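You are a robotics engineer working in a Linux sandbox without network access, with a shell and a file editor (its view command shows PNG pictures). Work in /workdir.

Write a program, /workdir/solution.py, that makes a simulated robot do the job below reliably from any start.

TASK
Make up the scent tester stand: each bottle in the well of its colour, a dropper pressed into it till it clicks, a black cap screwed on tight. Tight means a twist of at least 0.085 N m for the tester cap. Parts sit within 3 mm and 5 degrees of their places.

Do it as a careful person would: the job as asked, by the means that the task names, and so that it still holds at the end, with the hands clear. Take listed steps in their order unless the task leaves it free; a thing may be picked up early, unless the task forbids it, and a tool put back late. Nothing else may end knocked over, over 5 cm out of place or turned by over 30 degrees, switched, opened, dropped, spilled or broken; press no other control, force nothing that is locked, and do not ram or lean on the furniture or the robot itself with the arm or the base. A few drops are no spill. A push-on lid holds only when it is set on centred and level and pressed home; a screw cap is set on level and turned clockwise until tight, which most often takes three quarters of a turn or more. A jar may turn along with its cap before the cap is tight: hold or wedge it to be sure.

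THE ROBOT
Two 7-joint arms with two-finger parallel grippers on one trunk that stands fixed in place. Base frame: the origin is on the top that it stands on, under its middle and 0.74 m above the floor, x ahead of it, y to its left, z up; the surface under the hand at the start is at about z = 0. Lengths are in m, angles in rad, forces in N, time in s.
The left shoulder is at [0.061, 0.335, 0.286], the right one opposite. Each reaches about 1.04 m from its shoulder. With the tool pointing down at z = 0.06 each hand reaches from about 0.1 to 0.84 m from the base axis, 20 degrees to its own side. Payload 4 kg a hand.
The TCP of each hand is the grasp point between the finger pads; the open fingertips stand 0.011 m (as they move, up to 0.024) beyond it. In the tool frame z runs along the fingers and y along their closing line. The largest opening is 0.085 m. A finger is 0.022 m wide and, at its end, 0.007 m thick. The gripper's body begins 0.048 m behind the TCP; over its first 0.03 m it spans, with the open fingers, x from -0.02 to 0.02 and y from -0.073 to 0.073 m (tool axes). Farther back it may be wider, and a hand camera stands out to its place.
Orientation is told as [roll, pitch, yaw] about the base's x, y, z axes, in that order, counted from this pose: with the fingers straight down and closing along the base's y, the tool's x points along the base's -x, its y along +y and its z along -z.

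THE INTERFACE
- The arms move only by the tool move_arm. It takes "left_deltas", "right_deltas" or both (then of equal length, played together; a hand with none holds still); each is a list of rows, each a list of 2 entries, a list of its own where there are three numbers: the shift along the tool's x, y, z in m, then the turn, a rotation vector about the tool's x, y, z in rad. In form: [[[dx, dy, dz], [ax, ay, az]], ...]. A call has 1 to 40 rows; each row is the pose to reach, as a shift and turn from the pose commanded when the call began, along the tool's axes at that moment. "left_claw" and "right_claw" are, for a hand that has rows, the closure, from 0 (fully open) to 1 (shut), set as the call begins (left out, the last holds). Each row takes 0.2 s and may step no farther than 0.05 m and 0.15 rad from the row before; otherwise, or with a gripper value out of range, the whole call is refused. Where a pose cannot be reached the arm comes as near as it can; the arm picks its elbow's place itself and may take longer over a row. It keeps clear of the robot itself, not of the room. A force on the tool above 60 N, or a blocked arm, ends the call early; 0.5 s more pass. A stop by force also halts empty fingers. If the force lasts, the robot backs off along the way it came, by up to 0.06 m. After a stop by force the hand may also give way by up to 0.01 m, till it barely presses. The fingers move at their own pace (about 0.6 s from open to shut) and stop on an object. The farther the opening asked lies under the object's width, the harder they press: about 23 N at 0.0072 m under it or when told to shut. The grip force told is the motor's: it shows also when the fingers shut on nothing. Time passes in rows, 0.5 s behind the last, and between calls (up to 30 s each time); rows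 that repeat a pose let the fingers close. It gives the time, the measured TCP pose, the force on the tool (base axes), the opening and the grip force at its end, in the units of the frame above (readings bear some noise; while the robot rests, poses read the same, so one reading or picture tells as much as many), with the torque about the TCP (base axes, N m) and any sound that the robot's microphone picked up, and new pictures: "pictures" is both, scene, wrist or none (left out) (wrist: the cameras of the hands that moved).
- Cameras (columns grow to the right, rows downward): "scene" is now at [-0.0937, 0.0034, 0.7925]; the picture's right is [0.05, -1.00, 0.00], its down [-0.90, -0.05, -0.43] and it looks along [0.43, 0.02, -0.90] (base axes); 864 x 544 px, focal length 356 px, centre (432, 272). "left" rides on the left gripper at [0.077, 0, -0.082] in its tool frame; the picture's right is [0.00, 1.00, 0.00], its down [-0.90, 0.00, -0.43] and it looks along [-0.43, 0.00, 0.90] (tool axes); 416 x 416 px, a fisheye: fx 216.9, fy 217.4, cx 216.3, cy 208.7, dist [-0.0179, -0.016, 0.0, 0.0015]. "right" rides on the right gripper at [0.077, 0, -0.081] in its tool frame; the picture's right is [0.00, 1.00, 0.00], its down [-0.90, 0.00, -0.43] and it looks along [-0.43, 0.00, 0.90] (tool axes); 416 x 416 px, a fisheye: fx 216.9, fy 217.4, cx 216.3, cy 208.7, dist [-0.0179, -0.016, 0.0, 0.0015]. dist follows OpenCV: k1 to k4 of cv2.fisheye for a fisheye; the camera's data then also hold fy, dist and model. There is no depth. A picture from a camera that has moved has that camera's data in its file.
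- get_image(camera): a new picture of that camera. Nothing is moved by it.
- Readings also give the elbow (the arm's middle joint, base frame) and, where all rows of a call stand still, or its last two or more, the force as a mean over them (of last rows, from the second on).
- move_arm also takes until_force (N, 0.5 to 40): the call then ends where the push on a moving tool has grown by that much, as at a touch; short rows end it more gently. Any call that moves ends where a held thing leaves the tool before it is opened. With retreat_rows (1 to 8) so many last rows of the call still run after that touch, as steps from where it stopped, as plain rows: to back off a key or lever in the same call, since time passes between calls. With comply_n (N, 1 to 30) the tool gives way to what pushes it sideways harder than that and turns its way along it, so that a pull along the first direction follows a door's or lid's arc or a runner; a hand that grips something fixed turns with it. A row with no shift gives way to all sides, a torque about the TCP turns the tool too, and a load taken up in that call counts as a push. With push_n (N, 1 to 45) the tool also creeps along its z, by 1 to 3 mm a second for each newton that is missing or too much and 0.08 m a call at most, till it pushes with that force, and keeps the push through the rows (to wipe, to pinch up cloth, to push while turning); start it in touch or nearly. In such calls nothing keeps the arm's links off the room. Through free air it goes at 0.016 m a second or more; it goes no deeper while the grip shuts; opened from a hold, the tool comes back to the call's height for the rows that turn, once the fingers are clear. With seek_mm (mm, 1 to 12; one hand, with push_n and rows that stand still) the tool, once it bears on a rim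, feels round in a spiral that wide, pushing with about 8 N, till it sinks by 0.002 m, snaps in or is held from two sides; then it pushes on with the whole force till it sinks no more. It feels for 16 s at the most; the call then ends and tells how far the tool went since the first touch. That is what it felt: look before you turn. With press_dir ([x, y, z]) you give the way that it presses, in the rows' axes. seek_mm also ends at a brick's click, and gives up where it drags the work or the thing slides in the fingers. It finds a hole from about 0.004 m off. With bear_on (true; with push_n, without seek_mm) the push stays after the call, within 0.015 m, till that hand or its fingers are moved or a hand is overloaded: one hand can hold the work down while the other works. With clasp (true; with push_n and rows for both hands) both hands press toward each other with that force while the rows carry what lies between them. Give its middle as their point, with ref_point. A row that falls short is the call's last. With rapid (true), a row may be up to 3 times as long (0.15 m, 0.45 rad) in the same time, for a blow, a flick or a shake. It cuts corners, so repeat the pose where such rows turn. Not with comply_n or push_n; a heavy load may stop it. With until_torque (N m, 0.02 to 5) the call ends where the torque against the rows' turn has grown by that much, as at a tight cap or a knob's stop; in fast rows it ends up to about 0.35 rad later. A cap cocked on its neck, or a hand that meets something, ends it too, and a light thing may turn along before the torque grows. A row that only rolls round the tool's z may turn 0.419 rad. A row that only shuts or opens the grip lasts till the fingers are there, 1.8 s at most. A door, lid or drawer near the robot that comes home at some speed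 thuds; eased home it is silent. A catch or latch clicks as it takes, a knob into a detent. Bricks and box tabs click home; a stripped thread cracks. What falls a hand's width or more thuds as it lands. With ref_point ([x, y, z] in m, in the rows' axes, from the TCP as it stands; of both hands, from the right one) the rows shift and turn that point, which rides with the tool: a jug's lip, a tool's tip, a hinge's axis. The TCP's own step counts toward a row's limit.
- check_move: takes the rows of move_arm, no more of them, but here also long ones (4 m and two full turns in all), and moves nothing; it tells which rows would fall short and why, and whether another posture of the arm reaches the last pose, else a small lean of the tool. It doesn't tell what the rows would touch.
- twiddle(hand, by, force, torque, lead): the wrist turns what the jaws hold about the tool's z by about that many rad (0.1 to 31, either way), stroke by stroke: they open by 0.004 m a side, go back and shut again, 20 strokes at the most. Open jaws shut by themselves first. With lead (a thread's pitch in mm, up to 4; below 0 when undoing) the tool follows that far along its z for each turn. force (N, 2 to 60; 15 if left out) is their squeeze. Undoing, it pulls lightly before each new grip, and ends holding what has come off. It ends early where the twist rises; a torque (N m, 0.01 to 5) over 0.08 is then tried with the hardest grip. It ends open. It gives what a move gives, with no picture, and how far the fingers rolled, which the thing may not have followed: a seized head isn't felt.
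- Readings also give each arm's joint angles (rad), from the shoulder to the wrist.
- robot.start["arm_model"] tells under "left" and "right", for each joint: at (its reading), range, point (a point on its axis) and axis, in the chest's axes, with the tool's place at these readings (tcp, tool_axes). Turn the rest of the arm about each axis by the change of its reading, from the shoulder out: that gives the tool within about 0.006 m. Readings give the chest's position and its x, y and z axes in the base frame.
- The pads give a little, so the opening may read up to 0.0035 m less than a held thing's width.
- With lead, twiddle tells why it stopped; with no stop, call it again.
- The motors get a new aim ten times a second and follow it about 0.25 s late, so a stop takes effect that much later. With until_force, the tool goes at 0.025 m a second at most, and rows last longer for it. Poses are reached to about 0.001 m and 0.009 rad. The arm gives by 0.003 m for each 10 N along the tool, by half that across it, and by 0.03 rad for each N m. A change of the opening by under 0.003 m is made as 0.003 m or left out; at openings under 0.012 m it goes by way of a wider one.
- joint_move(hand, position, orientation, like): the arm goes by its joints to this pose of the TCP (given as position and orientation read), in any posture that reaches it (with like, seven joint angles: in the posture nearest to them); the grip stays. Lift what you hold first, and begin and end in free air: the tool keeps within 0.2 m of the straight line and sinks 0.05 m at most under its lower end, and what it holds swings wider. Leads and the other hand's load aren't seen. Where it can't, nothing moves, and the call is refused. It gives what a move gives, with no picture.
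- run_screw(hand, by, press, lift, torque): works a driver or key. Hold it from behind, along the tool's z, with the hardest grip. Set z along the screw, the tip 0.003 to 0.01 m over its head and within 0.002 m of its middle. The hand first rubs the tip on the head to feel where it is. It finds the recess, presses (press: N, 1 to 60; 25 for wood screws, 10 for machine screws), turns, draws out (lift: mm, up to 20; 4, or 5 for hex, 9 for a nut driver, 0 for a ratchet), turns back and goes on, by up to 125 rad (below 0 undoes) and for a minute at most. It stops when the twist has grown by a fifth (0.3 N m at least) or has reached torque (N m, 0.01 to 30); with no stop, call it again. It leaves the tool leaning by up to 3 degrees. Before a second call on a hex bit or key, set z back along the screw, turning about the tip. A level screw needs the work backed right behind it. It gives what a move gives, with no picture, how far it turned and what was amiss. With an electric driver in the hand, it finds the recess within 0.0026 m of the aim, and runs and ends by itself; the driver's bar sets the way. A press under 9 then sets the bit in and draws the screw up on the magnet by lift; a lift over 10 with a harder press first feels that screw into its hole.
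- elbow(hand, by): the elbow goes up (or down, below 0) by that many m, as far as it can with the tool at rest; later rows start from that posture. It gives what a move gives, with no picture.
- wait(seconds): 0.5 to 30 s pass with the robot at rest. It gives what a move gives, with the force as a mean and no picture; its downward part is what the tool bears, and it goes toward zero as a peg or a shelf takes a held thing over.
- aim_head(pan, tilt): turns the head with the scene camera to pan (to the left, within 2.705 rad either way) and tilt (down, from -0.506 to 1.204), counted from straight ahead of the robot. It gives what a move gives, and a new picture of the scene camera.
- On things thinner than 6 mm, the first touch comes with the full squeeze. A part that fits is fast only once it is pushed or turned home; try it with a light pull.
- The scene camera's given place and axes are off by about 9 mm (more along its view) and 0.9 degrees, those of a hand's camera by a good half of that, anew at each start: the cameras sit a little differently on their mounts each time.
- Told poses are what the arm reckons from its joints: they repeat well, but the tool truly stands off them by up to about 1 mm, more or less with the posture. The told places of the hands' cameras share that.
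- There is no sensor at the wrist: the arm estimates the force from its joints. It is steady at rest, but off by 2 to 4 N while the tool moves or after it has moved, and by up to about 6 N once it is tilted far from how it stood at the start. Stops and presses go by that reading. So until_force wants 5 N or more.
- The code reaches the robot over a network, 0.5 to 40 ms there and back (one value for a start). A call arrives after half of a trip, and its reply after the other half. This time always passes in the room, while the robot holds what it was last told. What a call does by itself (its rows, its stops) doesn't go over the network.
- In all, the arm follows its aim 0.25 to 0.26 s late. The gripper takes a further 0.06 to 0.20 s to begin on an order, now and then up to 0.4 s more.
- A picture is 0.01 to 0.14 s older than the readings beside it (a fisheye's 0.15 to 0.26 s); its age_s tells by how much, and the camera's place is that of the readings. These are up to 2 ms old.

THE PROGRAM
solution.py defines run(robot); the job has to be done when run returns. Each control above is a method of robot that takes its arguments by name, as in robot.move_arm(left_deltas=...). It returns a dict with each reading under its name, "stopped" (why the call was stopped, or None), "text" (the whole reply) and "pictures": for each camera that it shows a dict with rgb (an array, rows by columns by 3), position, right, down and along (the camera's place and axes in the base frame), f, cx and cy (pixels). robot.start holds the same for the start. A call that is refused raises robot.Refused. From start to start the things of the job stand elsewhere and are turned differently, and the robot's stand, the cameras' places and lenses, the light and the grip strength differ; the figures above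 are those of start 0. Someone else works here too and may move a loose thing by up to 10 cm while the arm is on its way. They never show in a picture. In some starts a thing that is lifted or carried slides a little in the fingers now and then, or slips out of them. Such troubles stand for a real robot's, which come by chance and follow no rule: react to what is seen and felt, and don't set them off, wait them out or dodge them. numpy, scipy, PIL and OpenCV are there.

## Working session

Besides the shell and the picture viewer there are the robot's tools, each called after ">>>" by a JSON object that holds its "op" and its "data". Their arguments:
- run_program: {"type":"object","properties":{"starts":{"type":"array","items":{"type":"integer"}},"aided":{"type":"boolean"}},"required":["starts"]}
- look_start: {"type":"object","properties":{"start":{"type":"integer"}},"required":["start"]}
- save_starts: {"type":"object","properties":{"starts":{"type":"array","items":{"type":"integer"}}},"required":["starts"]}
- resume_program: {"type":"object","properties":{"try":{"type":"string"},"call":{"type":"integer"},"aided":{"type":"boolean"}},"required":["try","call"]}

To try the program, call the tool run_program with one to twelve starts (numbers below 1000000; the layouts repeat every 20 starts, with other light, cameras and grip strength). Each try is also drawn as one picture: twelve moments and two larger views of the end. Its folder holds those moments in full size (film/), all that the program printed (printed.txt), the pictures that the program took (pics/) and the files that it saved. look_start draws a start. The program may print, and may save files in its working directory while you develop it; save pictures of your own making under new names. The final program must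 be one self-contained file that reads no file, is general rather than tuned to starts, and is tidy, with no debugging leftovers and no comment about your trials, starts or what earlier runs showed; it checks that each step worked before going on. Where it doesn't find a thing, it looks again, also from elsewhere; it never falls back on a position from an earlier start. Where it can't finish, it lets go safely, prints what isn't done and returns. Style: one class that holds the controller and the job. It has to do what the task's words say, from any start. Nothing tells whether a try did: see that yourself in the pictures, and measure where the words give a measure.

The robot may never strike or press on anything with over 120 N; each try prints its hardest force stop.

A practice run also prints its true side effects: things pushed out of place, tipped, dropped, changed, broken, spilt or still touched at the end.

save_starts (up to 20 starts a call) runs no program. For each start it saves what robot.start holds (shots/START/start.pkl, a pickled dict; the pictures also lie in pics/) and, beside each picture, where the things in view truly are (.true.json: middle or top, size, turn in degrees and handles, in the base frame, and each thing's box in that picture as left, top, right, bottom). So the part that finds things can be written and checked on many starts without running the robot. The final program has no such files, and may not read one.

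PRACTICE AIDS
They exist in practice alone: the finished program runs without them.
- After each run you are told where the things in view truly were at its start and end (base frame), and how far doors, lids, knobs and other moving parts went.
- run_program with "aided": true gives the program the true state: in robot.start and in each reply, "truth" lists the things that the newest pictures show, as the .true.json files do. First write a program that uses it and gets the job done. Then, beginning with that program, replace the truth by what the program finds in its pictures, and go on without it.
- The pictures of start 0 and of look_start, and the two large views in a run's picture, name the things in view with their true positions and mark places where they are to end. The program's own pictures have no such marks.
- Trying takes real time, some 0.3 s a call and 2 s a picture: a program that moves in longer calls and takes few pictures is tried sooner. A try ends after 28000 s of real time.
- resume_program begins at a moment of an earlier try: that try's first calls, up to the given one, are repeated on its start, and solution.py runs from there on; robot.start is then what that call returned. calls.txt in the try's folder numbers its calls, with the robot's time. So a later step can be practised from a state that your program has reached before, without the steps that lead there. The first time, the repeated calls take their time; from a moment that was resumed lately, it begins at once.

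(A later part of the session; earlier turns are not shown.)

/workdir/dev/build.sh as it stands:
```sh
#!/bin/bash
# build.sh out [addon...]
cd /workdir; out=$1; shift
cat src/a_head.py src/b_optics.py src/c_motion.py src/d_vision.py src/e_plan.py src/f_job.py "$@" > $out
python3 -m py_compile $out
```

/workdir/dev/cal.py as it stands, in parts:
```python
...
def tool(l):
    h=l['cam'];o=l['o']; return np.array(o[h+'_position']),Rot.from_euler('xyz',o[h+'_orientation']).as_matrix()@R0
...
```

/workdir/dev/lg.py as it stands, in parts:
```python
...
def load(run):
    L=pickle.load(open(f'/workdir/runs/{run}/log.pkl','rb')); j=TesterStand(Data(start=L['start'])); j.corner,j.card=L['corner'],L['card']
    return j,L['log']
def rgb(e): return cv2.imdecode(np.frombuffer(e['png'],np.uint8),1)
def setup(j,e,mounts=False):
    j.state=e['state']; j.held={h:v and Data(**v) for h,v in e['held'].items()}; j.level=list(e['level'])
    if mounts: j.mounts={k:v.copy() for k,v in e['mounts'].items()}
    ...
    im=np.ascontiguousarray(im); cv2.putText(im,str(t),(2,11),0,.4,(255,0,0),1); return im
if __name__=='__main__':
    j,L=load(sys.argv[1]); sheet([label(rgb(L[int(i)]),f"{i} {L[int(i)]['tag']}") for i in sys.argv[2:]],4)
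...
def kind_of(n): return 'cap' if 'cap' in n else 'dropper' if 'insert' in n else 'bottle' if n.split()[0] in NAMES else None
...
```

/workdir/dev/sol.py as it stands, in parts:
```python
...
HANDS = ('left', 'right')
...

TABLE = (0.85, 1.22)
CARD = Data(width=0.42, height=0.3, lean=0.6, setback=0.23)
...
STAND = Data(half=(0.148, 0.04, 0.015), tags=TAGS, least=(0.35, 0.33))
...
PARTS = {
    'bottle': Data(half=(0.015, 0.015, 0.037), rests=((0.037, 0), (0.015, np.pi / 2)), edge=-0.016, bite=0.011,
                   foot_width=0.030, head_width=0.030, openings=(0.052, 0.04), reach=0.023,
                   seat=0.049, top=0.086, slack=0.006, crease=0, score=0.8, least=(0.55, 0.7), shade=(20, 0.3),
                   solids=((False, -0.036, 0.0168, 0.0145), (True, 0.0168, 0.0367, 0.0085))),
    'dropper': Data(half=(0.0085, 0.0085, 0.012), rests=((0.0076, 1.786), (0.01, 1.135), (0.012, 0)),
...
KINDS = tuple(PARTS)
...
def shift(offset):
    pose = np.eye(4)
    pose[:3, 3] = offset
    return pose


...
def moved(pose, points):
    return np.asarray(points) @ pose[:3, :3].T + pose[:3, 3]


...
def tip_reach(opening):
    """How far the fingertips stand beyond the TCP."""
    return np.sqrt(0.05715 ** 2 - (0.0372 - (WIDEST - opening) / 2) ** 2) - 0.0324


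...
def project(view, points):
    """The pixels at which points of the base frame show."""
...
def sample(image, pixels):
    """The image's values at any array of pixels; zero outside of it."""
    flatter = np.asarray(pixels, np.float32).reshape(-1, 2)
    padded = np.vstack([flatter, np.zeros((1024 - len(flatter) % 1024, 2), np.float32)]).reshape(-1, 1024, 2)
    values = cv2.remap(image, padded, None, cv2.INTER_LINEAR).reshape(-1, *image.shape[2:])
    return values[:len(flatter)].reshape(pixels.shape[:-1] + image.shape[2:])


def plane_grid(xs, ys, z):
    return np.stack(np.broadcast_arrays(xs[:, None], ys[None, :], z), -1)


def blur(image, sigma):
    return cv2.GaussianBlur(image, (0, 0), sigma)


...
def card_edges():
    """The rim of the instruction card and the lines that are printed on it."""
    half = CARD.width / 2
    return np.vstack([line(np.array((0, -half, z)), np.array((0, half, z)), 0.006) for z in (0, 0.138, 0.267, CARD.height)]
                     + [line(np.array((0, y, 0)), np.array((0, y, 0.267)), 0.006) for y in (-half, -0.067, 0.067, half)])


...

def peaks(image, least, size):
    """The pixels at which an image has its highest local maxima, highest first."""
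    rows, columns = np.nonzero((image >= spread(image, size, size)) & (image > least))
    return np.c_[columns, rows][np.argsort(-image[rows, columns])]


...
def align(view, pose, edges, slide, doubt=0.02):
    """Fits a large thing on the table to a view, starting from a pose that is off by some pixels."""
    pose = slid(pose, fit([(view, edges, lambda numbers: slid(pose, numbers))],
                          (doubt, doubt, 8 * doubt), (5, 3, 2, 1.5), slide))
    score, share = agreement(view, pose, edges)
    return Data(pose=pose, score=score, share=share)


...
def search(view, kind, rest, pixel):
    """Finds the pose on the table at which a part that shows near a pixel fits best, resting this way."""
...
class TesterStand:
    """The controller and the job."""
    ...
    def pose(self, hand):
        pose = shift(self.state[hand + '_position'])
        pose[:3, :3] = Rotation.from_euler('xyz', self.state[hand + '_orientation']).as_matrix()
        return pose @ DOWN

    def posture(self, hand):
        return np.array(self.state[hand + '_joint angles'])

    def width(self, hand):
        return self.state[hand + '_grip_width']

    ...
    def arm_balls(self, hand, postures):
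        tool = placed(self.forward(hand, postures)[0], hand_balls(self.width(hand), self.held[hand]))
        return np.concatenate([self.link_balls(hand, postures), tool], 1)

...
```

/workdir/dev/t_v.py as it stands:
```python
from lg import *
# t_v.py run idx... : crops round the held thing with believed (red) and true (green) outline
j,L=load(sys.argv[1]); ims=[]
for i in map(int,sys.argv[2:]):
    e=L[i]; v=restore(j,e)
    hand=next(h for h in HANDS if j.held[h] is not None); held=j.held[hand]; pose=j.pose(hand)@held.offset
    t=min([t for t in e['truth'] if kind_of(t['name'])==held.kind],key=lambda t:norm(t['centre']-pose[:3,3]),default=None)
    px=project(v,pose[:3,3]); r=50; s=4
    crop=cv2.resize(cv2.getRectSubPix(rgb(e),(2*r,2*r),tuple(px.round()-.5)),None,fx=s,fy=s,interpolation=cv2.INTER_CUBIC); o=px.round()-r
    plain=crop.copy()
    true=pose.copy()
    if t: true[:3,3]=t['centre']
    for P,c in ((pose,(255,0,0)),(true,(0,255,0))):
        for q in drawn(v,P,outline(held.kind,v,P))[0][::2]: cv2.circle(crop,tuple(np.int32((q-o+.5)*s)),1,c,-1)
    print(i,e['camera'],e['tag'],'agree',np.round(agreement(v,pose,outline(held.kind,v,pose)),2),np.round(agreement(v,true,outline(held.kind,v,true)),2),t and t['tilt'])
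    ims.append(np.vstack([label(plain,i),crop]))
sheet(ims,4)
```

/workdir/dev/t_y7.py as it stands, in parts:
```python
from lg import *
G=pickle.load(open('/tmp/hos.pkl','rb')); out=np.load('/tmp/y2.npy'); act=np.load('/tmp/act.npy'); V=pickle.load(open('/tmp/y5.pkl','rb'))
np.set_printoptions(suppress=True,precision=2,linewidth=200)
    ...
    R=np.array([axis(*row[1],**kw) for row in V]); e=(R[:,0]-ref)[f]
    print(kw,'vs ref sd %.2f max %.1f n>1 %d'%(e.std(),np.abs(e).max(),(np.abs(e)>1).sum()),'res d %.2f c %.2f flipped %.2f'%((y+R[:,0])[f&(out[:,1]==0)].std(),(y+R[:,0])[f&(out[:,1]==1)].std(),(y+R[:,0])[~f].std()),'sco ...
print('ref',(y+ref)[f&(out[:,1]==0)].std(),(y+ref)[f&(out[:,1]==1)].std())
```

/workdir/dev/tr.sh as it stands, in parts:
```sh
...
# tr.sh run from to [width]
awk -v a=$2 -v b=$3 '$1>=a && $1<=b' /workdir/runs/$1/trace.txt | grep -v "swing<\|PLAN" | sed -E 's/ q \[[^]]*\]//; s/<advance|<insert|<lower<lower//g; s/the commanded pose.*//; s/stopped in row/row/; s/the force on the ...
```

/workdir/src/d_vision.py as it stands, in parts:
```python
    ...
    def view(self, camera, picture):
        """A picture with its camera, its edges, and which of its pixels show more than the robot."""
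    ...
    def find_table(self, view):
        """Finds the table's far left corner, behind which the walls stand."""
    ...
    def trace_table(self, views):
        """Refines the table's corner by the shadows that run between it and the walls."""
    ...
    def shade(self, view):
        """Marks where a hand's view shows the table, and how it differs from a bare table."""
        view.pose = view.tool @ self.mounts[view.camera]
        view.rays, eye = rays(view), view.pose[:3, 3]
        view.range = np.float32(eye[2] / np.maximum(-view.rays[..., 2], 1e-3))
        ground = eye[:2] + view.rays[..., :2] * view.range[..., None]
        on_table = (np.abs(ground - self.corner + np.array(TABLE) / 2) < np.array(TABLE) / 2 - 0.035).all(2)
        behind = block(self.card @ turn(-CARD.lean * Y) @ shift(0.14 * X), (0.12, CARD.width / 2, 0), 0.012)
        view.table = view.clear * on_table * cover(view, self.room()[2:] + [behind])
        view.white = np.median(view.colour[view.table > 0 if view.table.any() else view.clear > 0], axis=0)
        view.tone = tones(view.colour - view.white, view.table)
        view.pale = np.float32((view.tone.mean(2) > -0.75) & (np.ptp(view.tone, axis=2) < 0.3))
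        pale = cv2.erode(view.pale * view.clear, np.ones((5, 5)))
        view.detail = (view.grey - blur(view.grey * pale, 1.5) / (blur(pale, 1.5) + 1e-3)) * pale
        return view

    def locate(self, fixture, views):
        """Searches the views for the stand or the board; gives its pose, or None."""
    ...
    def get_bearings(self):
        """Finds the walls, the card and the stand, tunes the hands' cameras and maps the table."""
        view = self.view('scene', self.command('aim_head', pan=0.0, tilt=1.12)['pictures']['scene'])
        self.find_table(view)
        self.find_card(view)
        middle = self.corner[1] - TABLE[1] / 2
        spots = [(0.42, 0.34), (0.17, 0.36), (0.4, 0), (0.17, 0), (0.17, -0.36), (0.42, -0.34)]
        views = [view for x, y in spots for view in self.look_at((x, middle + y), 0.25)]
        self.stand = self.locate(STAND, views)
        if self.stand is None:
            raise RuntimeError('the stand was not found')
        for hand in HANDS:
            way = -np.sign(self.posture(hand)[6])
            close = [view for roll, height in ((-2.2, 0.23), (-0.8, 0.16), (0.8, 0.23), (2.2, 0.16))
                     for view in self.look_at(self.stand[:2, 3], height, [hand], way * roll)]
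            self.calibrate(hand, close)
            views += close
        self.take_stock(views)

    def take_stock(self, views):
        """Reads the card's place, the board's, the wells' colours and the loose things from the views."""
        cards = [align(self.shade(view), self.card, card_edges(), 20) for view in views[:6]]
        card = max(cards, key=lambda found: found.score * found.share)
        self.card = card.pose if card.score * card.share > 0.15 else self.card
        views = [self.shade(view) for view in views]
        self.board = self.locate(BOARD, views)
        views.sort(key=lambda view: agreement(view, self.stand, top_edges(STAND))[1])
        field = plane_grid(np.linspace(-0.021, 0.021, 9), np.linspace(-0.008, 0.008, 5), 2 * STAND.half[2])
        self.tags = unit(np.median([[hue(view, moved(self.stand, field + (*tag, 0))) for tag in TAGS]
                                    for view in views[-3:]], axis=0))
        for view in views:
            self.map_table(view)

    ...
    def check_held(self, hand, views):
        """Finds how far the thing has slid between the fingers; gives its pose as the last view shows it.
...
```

```bash
cd /workdir; python3 - <<'E'
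p='/workdir/src/a_head.py'; s=open(p).read()
s=s.replace("TABLE = (0.85, 1.22)","TABLE = np.array((0.826, 1.218))"); open(p,'w').write(s)
p='/workdir/src/d_vision.py'; s=open(p).read()
s=s.replace("on_table = (np.abs(ground - self.corner + np.array(TABLE) / 2) < np.array(TABLE) / 2 - 0.035).all(2)","on_table = (np.abs(ground - self.corner + TABLE / 2) < TABLE / 2 - 0.012).all(2)")
s=s.replace("""        self.stand = self.locate(STAND, views)
        if self.stand is None:""","""        self.trace_table(views)
        self.stand = self.locate(STAND, [self.shade(view) for view in views])
        if self.stand is None:""")
s=s.replace('''        """Reads the card's place, the board's, the wells' colours and the loose things from the views."""
        cards = [align(self.shade(view), self.card, card_edges(), 20) for view in views[:6]]
''','''        """Reads the furniture's places, the wells' colours and the loose things from the views."""
        self.trace_table([self.shade(view) for view in views[:6]])
        cards = [align(view, self.card, card_edges(), 20) for view in views[:6]]
''')
open(p,'w').write(s)
E
dev/build.sh dev/sol.py; cd dev; cat > t_tab4.py <<'E'
from lg import *
import json
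j,L=load('015_start108')
for i in (200,201,202,203,208,209,210,211):
    setup(j,L[i]); b=j.arm_balls('left',[j.posture('left')])[0]; k=(b[:,1]+b[:,3]).argmax(); print(i,L[i]['state']['left_contact_force'],(b[k,1]+b[k,3]).round(3),b[k].round(3))
for run in sorted(glob.glob('/workdir/runs/01[245]_start*'),key=lambda r:(int(r.split('start')[1])%20,r)):
    j,L=load(run.split('/')[-1]); old=j.corner
    meta=json.load(open(run+'/pics/001_scene.json')) if glob.glob(run+'/pics/001_scene.json') else None
    if meta is None: print(run,'no scene'); continue
    im=cv2.imread(run+'/pics/001_scene.png')[...,::-1]
    v=j.view('scene',dict(meta,rgb=im)); j.find_table(v); c0=j.corner.copy()
    vs=[view(j,e,True) for e in L[:6]]; j.trace_table(vs); c1=j.corner.copy()
    n=next(i for i,e in enumerate(L) if e['tag']!='look_at')
    for v in vs: v.pose=v.tool@L[n]['mounts'][v.camera]
    j.trace_table(vs); print(run[-12:],np.round(old,3),c0.round(3),c1.round(3),j.corner.round(3))
E
OMP_NUM_THREADS=1 python3 t_tab4.py
```

```text
200 [-5.6, -15.1, -7.0] 0.745 [0.216 0.725 0.306 0.02 ]
201 [1.8, -28.8, -15.6] 0.752 [0.286 0.736 0.201 0.016]
202 [-0.6, -18.6, -10.8] 0.744 [0.232 0.724 0.303 0.02 ]
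203 [-2.1, -5.1, -5.5] 0.749 [0.253 0.745 0.166 0.004]
208 [16.0, -34.0, -1.5] 0.751 [0.285 0.735 0.258 0.016]
209 [1.4, -2.5, -3.4] 0.75 [0.226 0.746 0.168 0.004]
210 [11.5, -16.6, -0.5] 0.744 [0.136 0.724 0.312 0.02 ]
211 [20.5, -42.5, 9.7] 0.752 [0.084 0.736 0.22  0.016]
s/014_start0 [0.79 0.8 ] [0.79 0.8 ] [0.774 0.778] [0.778 0.78 ]
s/014_start1 [0.82 0.57] [0.815 0.57 ] [0.769 0.57 ] [0.779 0.58 ]
s/012_start2 [0.81  0.685] [0.805 0.685] [0.771 0.673] [0.779 0.679]
015_start102 [0.795 0.71 ] [0.795 0.71 ] [0.773 0.672] [0.781 0.678]
s/012_start3 [0.795 0.665] [0.795 0.665] [0.775 0.679] [0.779 0.679]
015_start103 [0.79 0.67] [0.79 0.67] [0.768 0.672] [0.78 0.68]
s/012_start4 [0.78  0.705] [0.78  0.705] [0.784 0.675] [0.78  0.679]
015_start104 [0.775 0.67 ] [0.775 0.67 ] [0.769 0.674] [0.779 0.678]
s/012_start5 [0.815 0.81 ] [0.805 0.81 ] [0.777 0.776] [0.777 0.78 ]
015_start105 [0.79  0.785] [0.79  0.785] [0.772 0.777] [0.778 0.779]
s/012_start6 [0.825 0.595] [0.82  0.595] [0.778 0.575] [0.778 0.579]
015_start106 [0.77  0.595] [0.77  0.595] [0.766 0.577] [0.776 0.579]
s/012_start7 [0.74 0.79] [0.74 0.79] [0.73  0.774] [0.728 0.778]
015_start107 [0.725 0.805] [0.73  0.805] [0.73  0.779] [0.73  0.779]
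s/012_start8 [0.775 0.74 ] [0.775 0.74 ] [0.777 0.724] [0.777 0.73 ]
015_start108 [0.795 0.78 ] [0.795 0.78 ] [0.787 0.732] [0.779 0.73 ]
s/012_start9 [0.775 0.69 ] [0.765 0.69 ] [0.763 0.682] [0.779 0.68 ]
015_start109 [0.795 0.67 ] [0.775 0.67 ] [0.777 0.672] [0.779 0.678]
/014_start10 [0.69 0.69] [0.69 0.69] [0.668 0.684] [0.68  0.678]
/014_start11 [0.78 0.67] [0.78 0.67] [0.77  0.678] [0.778 0.68 ]
/014_start12 [0.795 0.685] [0.79  0.685] [0.778 0.677] [0.778 0.679]
/014_start13 [0.78 0.67] [0.78 0.67] [0.784 0.68 ] [0.78 0.68]
/014_start14 [0.79  0.775] [0.79  0.775] [0.786 0.775] [0.778 0.779]
/014_start15 [0.765 0.695] [0.765 0.695] [0.771 0.679] [0.777 0.679]
/014_start16 [0.775 0.71 ] [0.775 0.71 ] [0.781 0.68 ] [0.779 0.678]
/014_start17 [0.775 0.695] [0.775 0.695] [0.767 0.673] [0.779 0.679]
/014_start18 [0.81  0.605] [0.81  0.605] [0.776 0.581] [0.78  0.579]
/014_start19 [0.675 0.71 ] [0.675 0.71 ] [0.677 0.678] [0.677 0.678]
```

```bash
cd /workdir/dev; cat > t_stock.py <<'E'
# replays take_stock on the logged first views; lists missed and false things
from lg import *
import time
runs=[r.split('/')[-1] for r in sorted(glob.glob('/workdir/runs/0[1-9]*_start*/log.pkl'))]
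runs=[r.split('/')[-2] for r in sorted(glob.glob('/workdir/runs/0[1-9]*_start*/trace.txt')) if r.split('/')[-2]>='012' and r.split('/')[-2][:3]!='013']
for run in runs[int(sys.argv[1])::int(sys.argv[2])]:
    j,L=load(run); j.corner=np.array(j.corner); n=next(i for i,e in enumerate(L) if e['tag']!='look_at')
    vs=[view(j,e,True) for e in L[:n]]; j.mounts=L[n]['mounts']; j.stand=L[n]['stand']; j.card=L[0]['card']; j.take_stock(vs)
    T=[]
    for e in L[:n]:
        for t in e['truth'] or []:
            if kind_of(t['name']) and not any(norm(np.array(t['centre'])-u['centre'])<.003 for u in T): T.append(t)
    miss=[(t['name'],t['centre']) for t in T if not any(x.kind==kind_of(t['name']) and norm(x.pose[:3,3]-t['centre'])<.006 for x in j.things)]
    false=[(x.kind,x.pose[:3,3].round(3).tolist()) for x in j.things if not any(x.kind==kind_of(t['name']) and norm(x.pose[:3,3]-t['centre'])<.006 for t in T)]
    print(run,len(T),len(j.things),'miss',miss,'false',false,'board',j.board is not None,flush=True)
E
(OMP_NUM_THREADS=1 python3 t_stock.py 0 2 > /tmp/s0.txt 2>&1 &  OMP_NUM_THREADS=1 python3 t_stock.py 1 2 > /tmp/s1.txt 2>&1; wait); cat /tmp/s0.txt /tmp/s1.txt
```

```text
012_start2 15 15 miss [] false [] board True
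012_start4 15 15 miss [] false [] board True
012_start6 15 16 miss [] false [('dropper', [0.331, -0.347, 0.01])] board True
012_start8 15 15 miss [('dropper insert', [0.196, -0.173, 0.007])] false [('dropper', [0.2, -0.166, 0.012])] board True
014_start0 15 15 miss [] false [] board True
014_start10 15 15 miss [] false [] board True
014_start12 15 16 miss [] false [('dropper', [0.236, 0.268, 0.01])] board True
014_start14 15 15 miss [] false [] board True
014_start16 15 15 miss [('dropper insert', [0.447, 0.017, 0.008])] false [('dropper', [0.451, 0.023, 0.008])] board True
014_start18 15 16 miss [('dropper insert', [0.2, -0.133, 0.007]), ('dropper insert', [0.211, -0.18, 0.007]), ('dropper insert', [0.486, -0.135, 0.007])] false [('dropper', [0.444, 0.174, 0.008]), ('dropper', [0.48, -0.138, 0.008]), ('dropper', [0.214, -0.174, 0.012]), ('dropper', [0.204, -0.129, 0.01])] board True
015_start102 15 15 miss [('dropper insert', [0.528, 0.028, 0.007])] false [('dropper', [0.523, 0.026, 0.01])] board True
015_start104 15 15 miss [] false [] board True
015_start106 15 15 miss [] false [] board True
015_start108 15 15 miss [] false [] board True
012_start3 15 15 miss [] false [] board True
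012_start5 15 15 miss [] false [] board True
012_start7 15 15 miss [] false [] board True
012_start9 15 15 miss [] false [] board True
014_start1 15 16 miss [('dropper insert', [0.466, -0.118, 0.007]), ('dropper insert', [0.513, -0.427, 0.007])] false [('dropper', [0.507, -0.43, 0.008]), ('dropper', [0.446, 0.167, 0.008]), ('dropper', [0.447, -0.097, 0.012])] board True
014_start11 15 15 miss [('dropper insert', [0.221, -0.082, 0.007])] false [('dropper', [0.23, -0.068, 0.008])] board True
014_start13 15 15 miss [] false [] board True
014_start15 15 17 miss [] false [('dropper', [0.552, 0.361, 0.008]), ('dropper', [0.368, 0.063, 0.008])] board True
014_start17 15 16 miss [] false [('dropper', [0.437, -0.077, 0.008])] board True
014_start19 15 15 miss [] false [] board True
015_start103 15 15 miss [] false [] board True
015_start105 15 15 miss [] false [] board True
015_start107 15 16 miss [] false [('cap', [-0.051, 0.107, 0.013])] board True
015_start109 15 15 miss [('dropper insert', [0.395, -0.282, 0.007]), ('dropper insert', [0.441, -0.313, 0.007])] false [('dropper', [0.433, -0.316, 0.012]), ('dropper', [0.4, -0.283, 0.012])] board True
```

```bash
cd /workdir; python3 - <<'E'
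p='/workdir/src/b_optics.py'; s=open(p).read()
s=s.replace('''def peaks(image, least, size):''','''def sideways(view, tool, opening):
    """How far along its x a tool truly stands off its pose, by the symmetry of the finger that faces a view."""
    xs, side = 0.0002 * np.arange(-125, 126), np.sign(moved(inv(tool), view.pose[:3, 3])[1])
    finger = plane_grid(xs, tip_reach(opening) - np.arange(0.003, 0.08, 0.001), side * (opening / 2 + 0.014))
    grey = sample(blur(view.grey, 0.7), project(view, moved(tool, finger[..., [0, 2, 1]])))
    slopes = np.tanh(np.gradient(grey, axis=0) / 0.07)
    strips = [slopes[first:first + 201] for first in range(51)]
    return xs[100 + np.argmin([(strip * strip[::-1]).sum() / ((strip ** 2).sum() + 1e-6) for strip in strips])]


def peaks(image, least, size):''')
open(p,'w').write(s)
E
dev/build.sh dev/sol.py; cd dev; cat > t_c0.py <<'E'
from lg import *
G=pickle.load(open('/tmp/hos.pkl','rb')); out=[]
for n,s in enumerate(G):
    if s['ideal'] is None or norm(s['ideal'][:2])>.005: continue
    j=TesterStand(Data(start=s['start'])); j.corner=s['corner']; V=[]
    for k,e in enumerate(s['views'][:6]):
        setup(j,e,True); v=j.view(e['camera'],dict(e['picture'],rgb=rgb(e))); h=e['hand']; P=j.pose(h)@j.held[h].offset
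        if k==3: skew=sideways(v,j.pose(h),j.width(h))
        o=np.int32(project(v,P[:3,3]).round().clip(64,416-64))-64; cut=lambda a:np.float16(a[o[1]:o[1]+128,o[0]:o[0]+128])
        V.append(Data(camera=v.camera,pose=v.pose,focal=v.focal,centre=v.centre-o,dist=v.dist,edges=cut(v.edges),soft=cut(v.soft),clear=cut(v.clear),rgb=rgb(e)[o[1]:o[1]+128,o[0]:o[0]+128].copy(),
                      state={k:x for k,x in e['state'].items() if k.startswith(HANDS)},hand=h,held=e['held'][h],local=e['local'],tilt=e['tilt'],index=e['index']))
    out.append(Data(n=n,run=s['run'],kind=s['kind'],ideal=s['ideal'],skew=skew,views=V))
pickle.dump((G[0]['start'],out),open('/tmp/chain.pkl','wb')); print(len(out))
E
OMP_NUM_THREADS=1 python3 t_c0.py; ls -la /tmp/chain.pkl
```

```text
269
-rw-r--r-- 1 agent agent 346558252 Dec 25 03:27 /tmp/chain.pkl
```

```bash
cd /workdir/dev; cat > t_c1.py <<'E'
from lg import *
start,C=pickle.load(open('/tmp/chain.pkl','rb'))
np.set_printoptions(suppress=True,precision=2,linewidth=200)
def full(v): return Data(**vars(v)|{k:np.float32(getattr(v,k)) for k in('edges','soft','clear')})
def chain(cls,use_skew=True,two=True,kinds=KINDS,slide=0):
    j=cls(Data(start=start)); R=[]
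    for c in C:
        if c.kind not in kinds: continue
        V=[full(v) for v in c.views]; g,h=V[1].hand,V[2].hand
        j.state=V[1].state; P=j.pose(g)@V[1].held['offset']; j.state=V[2].state; T=j.pose(h)
        held=Data(**V[2].held); j.held={h:held,g:None}
        if use_skew:
            held.offset=shift((moved(inv(T),P[:3,3])[0]-c.skew)*X)@held.offset; V[3].pose=shift(-c.skew*T[:3,0])@V[3].pose
        want=c.ideal+(0,0,PARTS[c.kind].reach); r=[held.offset[:3,3]-want]
        j.check_held(h,V[2:4] if two else V[2:3]); r.append(held.offset[:3,3]-want)
        held.offset=shift(-slide*Z)@held.offset
        for v in V[4:6]:
            j.state=v.state; j.check_held(h,[v]); r.append(held.offset[:3,3]-want)
        R.append((c,np.array(r)*1000))
    return R
def report(name,R,show=True):
    for k in KINDS[1:]:
        E=np.array([r for c,r in R if c.kind==k])
        if len(E): print(name,k,'x rms',np.sqrt((E[:,:,0]**2).mean(0)),'max %.1f'%np.abs(E[:,-1,0]).max(),'| z mean',E[:,:,2].mean(0),'sd',E[:,:,2].std(0),'range %.1f %.1f'%(E[:,-1,2].min(),E[:,-1,2].max()),'n>2:',(np.abs(E[:,-1,2])>2).sum(),flush=True)
    if show:
        for c,r in R:
            if abs(r[-1,0])>2.1 or abs(r[-1,2])>2.3: print('   ',c.n,c.run,c.kind,[v.index for v in c.views[2:]],'skew %.1f'%(c.skew*1000),'x',r[:,0],'z',r[:,2],'tilt',c.views[5].tilt)
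if __name__=='__main__':
    report('old',chain(TesterStand,False),False)
    report('skew',chain(TesterStand))
    report('skew one',chain(TesterStand,two=False),False)
E
time OMP_NUM_THREADS=1 python3 t_c1.py
```

```text
old dropper x rms [1.09 1.15 1.15 1.15] max 5.7 | z mean [-0.16 -0.   -0.16 -0.2 ] sd [0.96 1.25 1.3  1.33] range -5.5 6.0 n>2: 9
old cap x rms [0.94 0.81 0.8  0.78] max 3.1 | z mean [0.16 0.29 0.29 0.29] sd [0.75 0.61 0.59 0.64] range -1.6 3.2 n>2: 2
skew dropper x rms [0.76 0.73 0.73 0.73] max 1.9 | z mean [-0.16 -0.2  -0.33 -0.36] sd [0.96 0.85 0.78 0.79] range -2.5 1.6 n>2: 1
skew cap x rms [0.85 0.78 0.78 0.78] max 3.4 | z mean [0.16 0.3  0.29 0.28] sd [0.75 0.59 0.5  0.54] range -1.2 2.9 n>2: 1
    21 012_start4 cap [114, 115, 116, 117] skew 0.2 x [-2.23 -2.24 -2.23 -2.23] z [0.16 0.21 0.09 0.01] tilt 1
    165 014_start16 dropper [53, 54, 55, 56] skew 0.0 x [0.98 0.53 0.53 0.53] z [-1.6  -1.89 -2.31 -2.53] tilt 4
    202 014_start19 cap [122, 123, 124, 125] skew 0.0 x [3.57 3.41 3.41 3.4 ] z [1.31 1.67 1.61 2.93] tilt 30
skew one dropper x rms [0.76 0.76 0.76 0.76] max 1.9 | z mean [-0.16 -0.54 -0.66 -0.69] sd [0.96 0.87 0.88 0.92] range -3.2 1.6 n>2: 10
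skew one cap x rms [0.85 0.85 0.85 0.83] max 3.6 | z mean [0.16 0.2  0.2  0.22] sd [0.75 0.57 0.55 0.66] range -2.6 2.9 n>2: 4
real	0m39.286s
user	0m39.043s
sys	0m0.224s
```

```bash
cd /workdir; grep -n "LOOK 11[6-9]\|LOOK 12[0-9]" runs/014_start19/trace.txt | head -20; awk '/LOOK 117 /,/LOOK 127 /' runs/014_start19/trace.txt | grep -v "swing<" | sed -E 's/ q \[[^]]*\]//; s/the commanded pose.*//; s/ +/ /g' | cut -c1-230 | head -60; cd dev; OMP_NUM_THREADS=1 python3 t_v.py 014_start19 119 120 121 122 123 124 125
```

```text
640: 1063.8 LOOK 116 left line_up
665: 1151.8 LOOK 117 right close_in
668: 1155.3 LOOK 118 right close_in
675: 1162.4 LOOK 119 right pick
680: 1176.9 LOOK 120 right hand_over
681: 1178.1 LOOK 121 left hand_over
688: 1185.6 LOOK 122 left hand_over
689: 1186.8 LOOK 123 right hand_over
693: 1197.2 LOOK 124 left line_up
699: 1201.6 LOOK 125 left line_up
704: 1206.0 LOOK 126 left line_up
708: 1208.1 LOOK 127 left line_up
739: 1254.3 LOOK 128 left set_down
744: 1260.5 LOOK 129 left set_down
 1151.8 LOOK 117 right close_in
 1151.8 PLAN cap [0.32, 0.179, 0.013] right well 3 cost 0.78 lean 0 open 0.043 pass True off [-0.014, -0.0, 0.0148]
 1154.2 glide<reach<go_on r dt 2.4 [0.3193, 0.1931, 0.0599] w 0.0428 F [0.5, -0.2, -0.2] 
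 1155.3 LOOK 118 right close_in
 1155.3 PLAN cap [0.32, 0.178, 0.013] right well 3 cost 0.99 lean 0 open 0.043 pass True off [-0.014, 0.0, 0.0148]
 1156.9 glide<reach<go_on r dt 1.6 [0.3204, 0.1918, 0.0608] w 0.0428 F [0.2, -0.5, -1.2] 
 1156.9 PICK cap tester cap well 3 err [-2.0, 0.4, -1.3] clues [-0.02, -2.82, 0.0] yaw -90 180.0
 1158.8 glide<feel_to<pick r dt 1.9 [0.3194, 0.1917, 0.0278] w 0.0428 F [0.4, 0.1, 0.0] {'until_force': 10.0} 
 1159.9 set_opening<pick<pick r dt 1.1 [0.3195, 0.1917, 0.0278] w 0.0249 F [0.9, -0.8, 0.2] 
 1161.4 glide<reach<pick r dt 1.5 [0.3185, 0.1911, 0.1795] w 0.0249 F [0.7, 0.1, -2.7] 
 1162.4 LOOK 119 right pick
 1162.4 HELD right cap 1 change [-0.0, 0.0, -0.2] err [1.2, -0.3, -1.8] tilt 89.7 90
 1175.9 set_opening<hand_over<advance l dt 1.1 [0.3899, 0.1402, 0.2246] w 0.0435 F [-0.3, 3.0, 2.0] 
 1176.9 LOOK 120 right hand_over
 1178.1 LOOK 121 left hand_over
 1178.1 HELD right cap 2 change [1.9, 0.0, -2.2] err [0.2, 0.4, 0.2] tilt 45.1 45
 1179.3 glide<reach<hand_over l dt 1.2 [0.3907, 0.1091, 0.1968] w 0.0435 F [0.4, 2.3, 1.1] 
 1180.8 glide<feel_to<hand_over l dt 1.5 [0.3899, 0.0957, 0.182] w 0.0435 F [-1.5, 1.0, 1.3] {'until_force': 10.0} 
 1182.4 set_opening<hand_over<advance l dt 1.6 [0.3899, 0.0957, 0.1823] w 0.0253 F [-1.1, -0.3, 2.5] 
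 1183.5 set_opening<let_go<hand_over r dt 1.1 [0.3904, 0.0607, 0.1662] w 0.0431 F [0.5, 1.1, -2.1] 
 1184.6 glide<reach<hand_over r dt 1.1 [0.3892, 0.0097, 0.214] w 0.0431 F [1.8, 0.6, -0.4] 
 1185.6 LOOK 122 left hand_over
 1186.8 LOOK 123 right hand_over
 1186.8 HELD left cap 2 change [0.1, 0.0, 0.4] err [0.1, 0.2, 0.3] tilt 44.6 45
 1197.2 LOOK 124 left line_up
 1197.2 HELD left cap 1 change [0.0, 0.0, 0.1] err [-0.4, -0.3, 0.2] tilt 0.6 7
 1197.2 FOLLOW stand 124 [-1.6, -5.0, 0.0]
 1198.3 glide<reach<go_on l dt 1.1 [0.2028, -0.0551, 0.1587] w 0.0253 F [4.1, 3.7, 11.9] 
 1198.3 SETBACK RuntimeError('the left hand fell short: None') ['advance', 'insert', 'insert', 'line_up', 'line_up', 'go_on', 'reach']
 1201.6 LOOK 125 left line_up
 1201.6 HELD left cap 1 change [-0.0, 0.0, 1.4] err [-2.4, 0.1, -3.1] tilt 0.4 30
 1202.7 glide<reach<go_on l dt 1.1 [0.2037, -0.0542, 0.1612] w 0.0253 F [5.7, 2.7, 10.0] 
 1202.7 SETBACK RuntimeError('the left hand fell short: None') ['advance', 'insert', 'insert', 'line_up', 'line_up', 'go_on', 'reach']
 1206.0 LOOK 126 left line_up
 1206.0 HELD left cap 1 change [0.0, -0.0, -0.0] err [-2.5, 0.1, -4.8] tilt 0.2 44
 1206.0 FOLLOW stand 126 [-5.7, -0.1, 0.0]
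 1207.1 glide<reach<go_on l dt 1.1 [0.1937, -0.0526, 0.1559] w 0.0253 F [0.8, 2.1, 3.4] 
 1208.1 LOOK 127 left line_up
119 right pick agree [0.35 0.65] [0.29 0.64] 90
120 right hand_over agree [0.52 0.58] [0.39 0.54] 45
121 left hand_over agree [-0.    0.68] [0.36 0.63] 45
122 left hand_over agree [0.22 0.74] [0.32 0.75] 45
123 right hand_over agree [1.06 0.74] [1.09 0.75] 45
124 left line_up agree [0.47 0.74] [0.47 0.76] 7
125 left line_up agree [0.03 0.74] [-0.02  0.73] 30
```

View /workdir/pics/m.png

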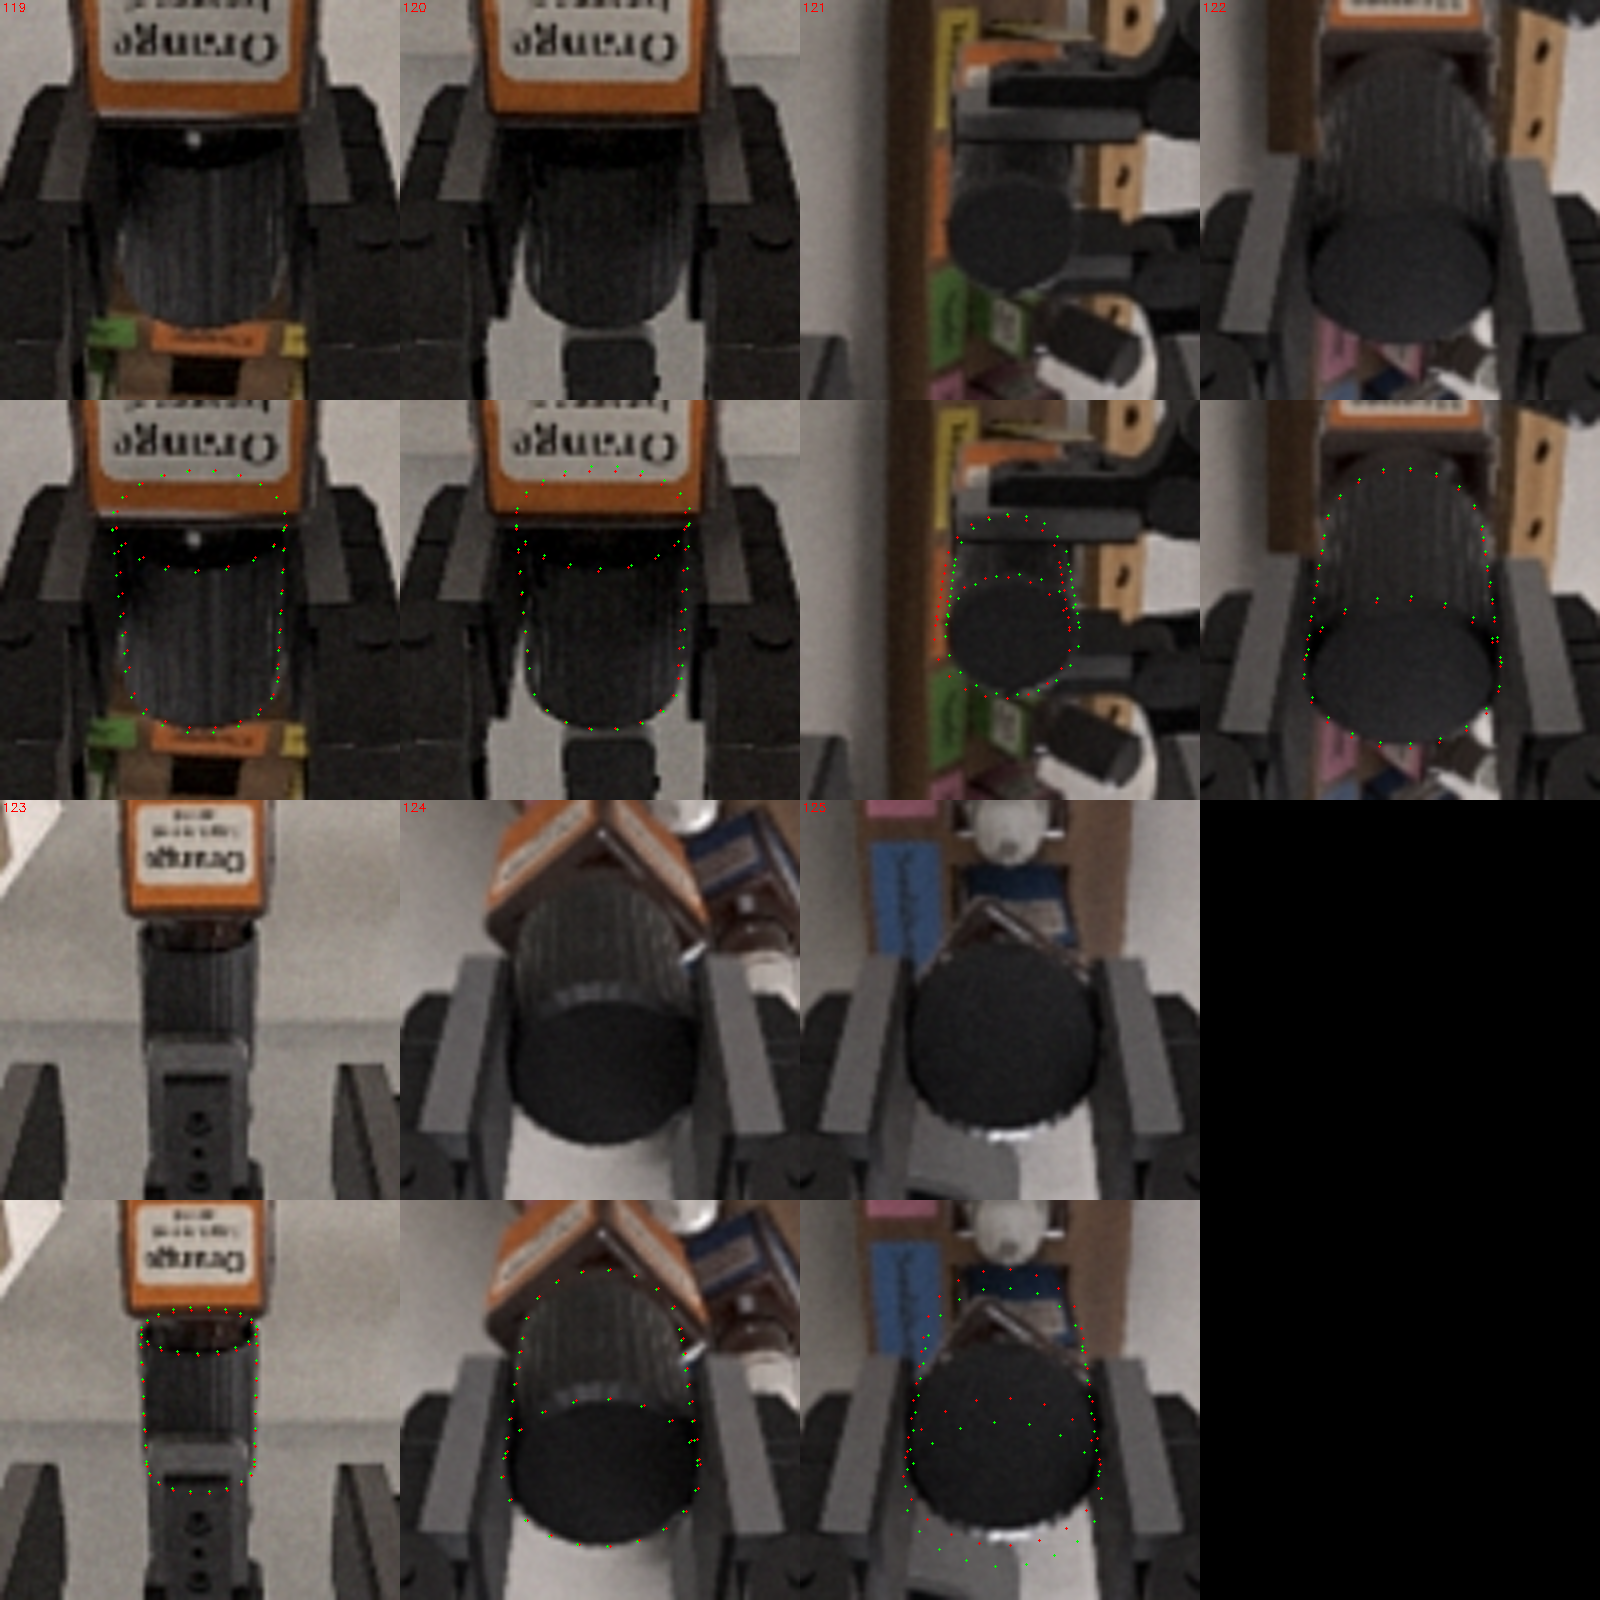

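```bash
cd /workdir/dev; cat > t_c2.py <<'E'
from t_c1 import *
for s in (.0035,.007): report('slide %g'%s,chain(TesterStand,slide=s),s<.005)
E
time OMP_NUM_THREADS=1 python3 t_c2.py
```

```text
slide 0.0035 dropper x rms [0.76 0.73 0.75 0.76] max 1.9 | z mean [-0.16 -0.2  -0.71 -0.56] sd [0.96 0.85 1.18 1.03] range -4.7 1.6 n>2: 11
slide 0.0035 cap x rms [0.85 0.78 0.79 0.79] max 3.4 | z mean [0.16 0.3  0.19 0.24] sd [0.75 0.59 0.72 0.64] range -2.6 2.9 n>2: 2
    21 012_start4 cap [114, 115, 116, 117] skew 0.2 x [-2.23 -2.24 -2.29 -2.29] z [ 0.16  0.21 -0.05 -0.04] tilt 1
    26 012_start5 dropper [49, 50, 51, 52] skew -0.4 x [1.36 0.79 0.82 0.83] z [-1.   -1.17 -3.41 -2.75] tilt 4
    141 014_start14 dropper [56, 57, 58, 59] skew -0.4 x [0.31 0.17 0.17 0.17] z [-1.09 -1.17 -4.67 -4.67] tilt 4
    153 014_start15 dropper [73, 74, 75, 76] skew -0.4 x [0.59 0.11 0.11 0.11] z [-0.4 -0.8 -3.  -2.4] tilt 3
    165 014_start16 dropper [53, 54, 55, 56] skew 0.0 x [0.98 0.53 0.53 0.53] z [-1.6  -1.89 -4.06 -3.42] tilt 4
    166 014_start16 dropper [62, 63, 64, 65] skew -0.4 x [ 0.23 -0.23 -0.23 -0.23] z [-0.3  -0.82 -3.24 -2.46] tilt 1
    202 014_start19 cap [122, 123, 124, 125] skew 0.0 x [3.57 3.41 3.42 3.41] z [1.31 1.67 1.51 2.88] tilt 30
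    249 015_start106 cap [113, 114, 115, 116] skew -0.6 x [-0.22 -0.48 -0.48 -0.48] z [ 0.7   0.88 -2.62 -2.62] tilt 1
    252 015_start107 dropper [48, 49, 50, 51] skew 1.4 x [0.97 0.49 0.49 0.49] z [-1.1  -1.32 -3.69 -2.88] tilt 2
    266 015_start108 dropper [95, 96, 97, 98] skew -3.0 x [1.52 0.94 0.94 0.94] z [-0.9  -1.02 -3.18 -2.44] tilt 1
slide 0.007 dropper x rms [0.76 0.73 0.8  0.8 ] max 2.0 | z mean [-0.16 -0.2  -0.42 -0.4 ] sd [0.96 0.85 1.15 1.14] range -8.2 2.4 n>2: 7
slide 0.007 cap x rms [0.85 0.78 0.8  0.8 ] max 3.4 | z mean [0.16 0.3  0.08 0.24] sd [0.75 0.59 1.32 0.81] range -6.1 2.9 n>2: 2
real	0m29.634s
user	0m29.417s
sys	0m0.200s
```

```bash
cd /workdir; python3 - <<'E'
import glob,re
for f in sorted(glob.glob('runs/01[245]_start*/trace.txt')):
    L=open(f).read().split('\n')
    for i,l in enumerate(L):
        if 'SETBACK' in l and not any('DROP' in x for x in L[i-4:i]) and not re.search('was found|go into|not click',l):
            print(f.split('/')[1],l[:240].replace("'advance', ",''))
E
```

```text
012_start3   614.0 SETBACK RuntimeError('the dropper cannot be seen from the left hand') ['close_in']
012_start3   695.2 SETBACK RuntimeError('the dropper cannot be seen from the right hand') ['close_in']
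012_start3   710.1 SETBACK RuntimeError('the dropper cannot be seen from the left hand') ['close_in']
012_start3   720.6 SETBACK RuntimeError('the dropper cannot be seen from the left hand') ['close_in']
012_start3   735.9 SETBACK RuntimeError('the dropper cannot be seen from the right hand') ['close_in']
012_start3   747.2 SETBACK RuntimeError('the dropper cannot be seen from the right hand') ['close_in']
012_start3   763.0 SETBACK RuntimeError('the dropper cannot be seen from the left hand') ['close_in']
012_start3   781.2 SETBACK RuntimeError('the dropper cannot be seen from the left hand') ['close_in']
012_start3   792.2 SETBACK RuntimeError('the dropper cannot be seen from the left hand') ['close_in']
012_start3   802.5 SETBACK RuntimeError('the dropper cannot be seen from the left hand') ['close_in']
012_start3   813.8 SETBACK RuntimeError('the dropper cannot be seen from the left hand') ['close_in']
012_start3   828.8 SETBACK RuntimeError('the dropper cannot be seen from the right hand') ['close_in']
012_start6   972.2 SETBACK Refused('it found no way there; nothing moved') ['insert', 'line_up', 'attempt', 'travel', 'swing', 'command', 'command', 'call', '_answer']
012_start9   248.8 SETBACK RuntimeError('the bottle slipped out of the left hand') ['pick', 'pick', 'reach', 'glide', 'command', 'command']
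012_start9   622.0 SETBACK RuntimeError('the left hand got no proper hold on the dropper') ['hand_over']
012_start9   642.9 SETBACK RuntimeError('the left hand got no proper hold on the dropper') ['hand_over']
012_start9   663.5 SETBACK RuntimeError('the left hand got no proper hold on the dropper') ['hand_over']
014_start0   674.8 SETBACK RuntimeError('the grip on the dropper is 0.0 mm wide') ['pick', 'pick']
014_start0   917.7 SETBACK RuntimeError('the dropper cannot be seen from the left hand') ['close_in']
014_start0  1069.0 SETBACK Refused('it found no way there; nothing moved') ['insert', 'insert', 'line_up', 'line_up', 'attempt', 'travel', 'swing', 'command', 'command', 'call', '_answer']
014_start0  1512.6 SETBACK Refused('it found no way there; nothing moved') ['close_in', 'attempt', 'travel', 'park', 'swing', 'command', 'command', 'call', '_answer']
014_start1   661.9 SETBACK RuntimeError('no hand got over a dropper') ['close_in']
014_start1   737.0 SETBACK RuntimeError('no hand got over a dropper') ['close_in']
014_start1   796.4 SETBACK RuntimeError('no hand got over a dropper') ['close_in']
014_start1   824.7 SETBACK RuntimeError('the grip on the dropper is 0.0 mm wide') ['pick', 'pick']
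014_start1  1092.5 SETBACK RuntimeError('the cap did not get tight') ['insert', 'insert', 'screw_cap']
014_start10   790.7 SETBACK RuntimeError('the cap did not get tight') ['insert', 'insert', 'screw_cap']
014_start11   848.1 SETBACK RuntimeError('the cap did not get tight') ['insert', 'insert', 'screw_cap']
014_start14   859.2 SETBACK RuntimeError('the cap did not get tight') ['insert', 'insert', 'screw_cap']
014_start15   231.5 SETBACK Refused('it found no way there; nothing moved') ['insert', 'insert', 'line_up', 'line_up', 'attempt', 'travel', 'swing', 'command', 'command', 'call', '_answer']
014_start15   852.1 SETBACK RuntimeError('the cap did not get tight') ['insert', 'insert', 'screw_cap']
014_start15  1050.5 SETBACK RuntimeError('the cap slipped out of the right hand') ['insert', 'insert', 'screw_cap', 'set_opening', 'command', 'command']
014_start15  1246.3 SETBACK RuntimeError('the cap slipped out of the right hand') ['insert', 'insert', 'screw_cap', 'set_opening', 'command', 'command']
014_start15  1442.0 SETBACK RuntimeError('the cap slipped out of the right hand') ['insert', 'insert', 'screw_cap', 'set_opening', 'command', 'command']
014_start15  1631.7 SETBACK RuntimeError('the cap slipped out of the right hand') ['insert', 'insert', 'screw_cap', 'set_opening', 'command', 'command']
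014_start15  1823.1 SETBACK RuntimeError('the cap slipped out of the right hand') ['insert', 'insert', 'screw_cap', 'set_opening', 'command', 'command']
014_start15  2016.0 SETBACK RuntimeError('the cap slipped out of the right hand') ['insert', 'insert', 'screw_cap', 'set_opening', 'command', 'command']
014_start15  2443.1 SETBACK RuntimeError('the cap slipped out of the right hand') ['insert', 'insert', 'screw_cap', 'set_opening', 'command', 'command']
014_start17   905.8 SETBACK RuntimeError('the cap did not get tight') ['insert', 'insert', 'screw_cap']
014_start19   771.8 SETBACK RuntimeError('the cap did not get tight') ['insert', 'insert', 'screw_cap']
014_start19  1198.3 SETBACK RuntimeError('the left hand fell short: None') ['insert', 'insert', 'line_up', 'line_up', 'go_on', 'reach']
014_start19  1202.7 SETBACK RuntimeError('the left hand fell short: None') ['insert', 'insert', 'line_up', 'line_up', 'go_on', 'reach']
014_start19  1256.0 SETBACK RuntimeError('the left hand fell short: None') ['set_down', 'reach']
014_start19  1262.4 SETBACK RuntimeError('the left hand fell short: stopped in row 4 (left hand): the force on the tool passed its limit at 60 N (the readings are from after the  ['set_down', 'reach']
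014_start19  1268.3 SETBACK RuntimeError('the left hand fell short: None') ['set_down', 'reach']
014_start19  1275.2 SETBACK RuntimeError('the left hand fell short: None') ['set_down', 'reach']
014_start19  1282.1 SETBACK RuntimeError('the left hand fell short: None') ['set_down', 'reach']
014_start19  1288.4 SETBACK RuntimeError('the left hand fell short: None') ['set_down', 'reach']
014_start19  1294.4 SETBACK RuntimeError('the left hand fell short: None') ['set_down', 'reach']
014_start19  1301.1 SETBACK RuntimeError('the left hand fell short: None') ['set_down', 'reach']
014_start19  1308.0 SETBACK RuntimeError('the left hand fell short: None') ['set_down', 'reach']
014_start19  1314.2 SETBACK RuntimeError('the left hand fell short: None') ['set_down', 'reach']
014_start19  1320.2 SETBACK RuntimeError('the left hand fell short: None') ['set_down', 'reach']
014_start19  1326.9 SETBACK RuntimeError('the left hand fell short: None') ['set_down', 'reach']
014_start19  1333.8 SETBACK RuntimeError('the left hand fell short: None') ['set_down', 'reach']
015_start107  1280.6 SETBACK RuntimeError('the dropper cannot be seen from the right hand') ['close_in']
015_start108   386.8 SETBACK RuntimeError('the dropper slipped out of the left hand') ['insert', 'insert', 'click_in', 'click_in', 'set_opening', 'command', 'command']
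015_start108   481.6 SETBACK RuntimeError('the dropper slipped out of the left hand') ['insert', 'insert', 'click_in', 'set_opening', 'command', 'command']
015_start108   652.0 SETBACK RuntimeError('the dropper slipped out of the left hand') ['insert', 'insert', 'click_in', 'click_in', 'set_opening', 'command', 'command']
015_start108   895.3 SETBACK RuntimeError('the dropper slipped out of the left hand') ['insert', 'insert', 'click_in', 'click_in', 'set_opening', 'command', 'command']
015_start108  1012.2 SETBACK Refused('it found no way there; nothing moved') ['close_in', 'next_plan', 'candidates', 'survey', 'look_over', 'look_at', 'attempt', 'travel', 'park', 'swing', 'command', 'command', 'call', '_answer']
015_start108  1327.2 SETBACK RuntimeError('the left hand fell short: stopped in row 4 (left hand): the force on the tool passed its limit at 60 N (the readings are from after the  ['close_in', 'go_on', 'reach']
015_start108  1344.0 SETBACK RuntimeError('the left hand fell short: stopped in row 4 (left hand): the force on the tool passed its limit at 60 N (the readings are from after the  ['close_in', 'go_on', 'reach']
015_start108  1352.4 SETBACK RuntimeError('the left hand fell short: stopped in row 6 (left hand): the force on the tool passed its limit at 60 N (the readings are from after the  ['close_in', 'go_on', 'reach']
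015_start108  1402.5 SETBACK RuntimeError('the left hand fell short: None') ['close_in', 'go_on', 'reach']
015_start108  1437.8 SETBACK RuntimeError('the left arm was stopped on its way: stopped (left hand): the force on the tool passed its limit at 60 N (the readings are from after th ['close_in', 'attempt', 'travel', 'swing']
015_start108  1440.9 SETBACK RuntimeError('the left arm was stopped on its way: stopped (left hand): the force on the tool passed its limit at 60 N (the readings are from after th ['close_in', 'attempt', 'travel', 'swing']
```

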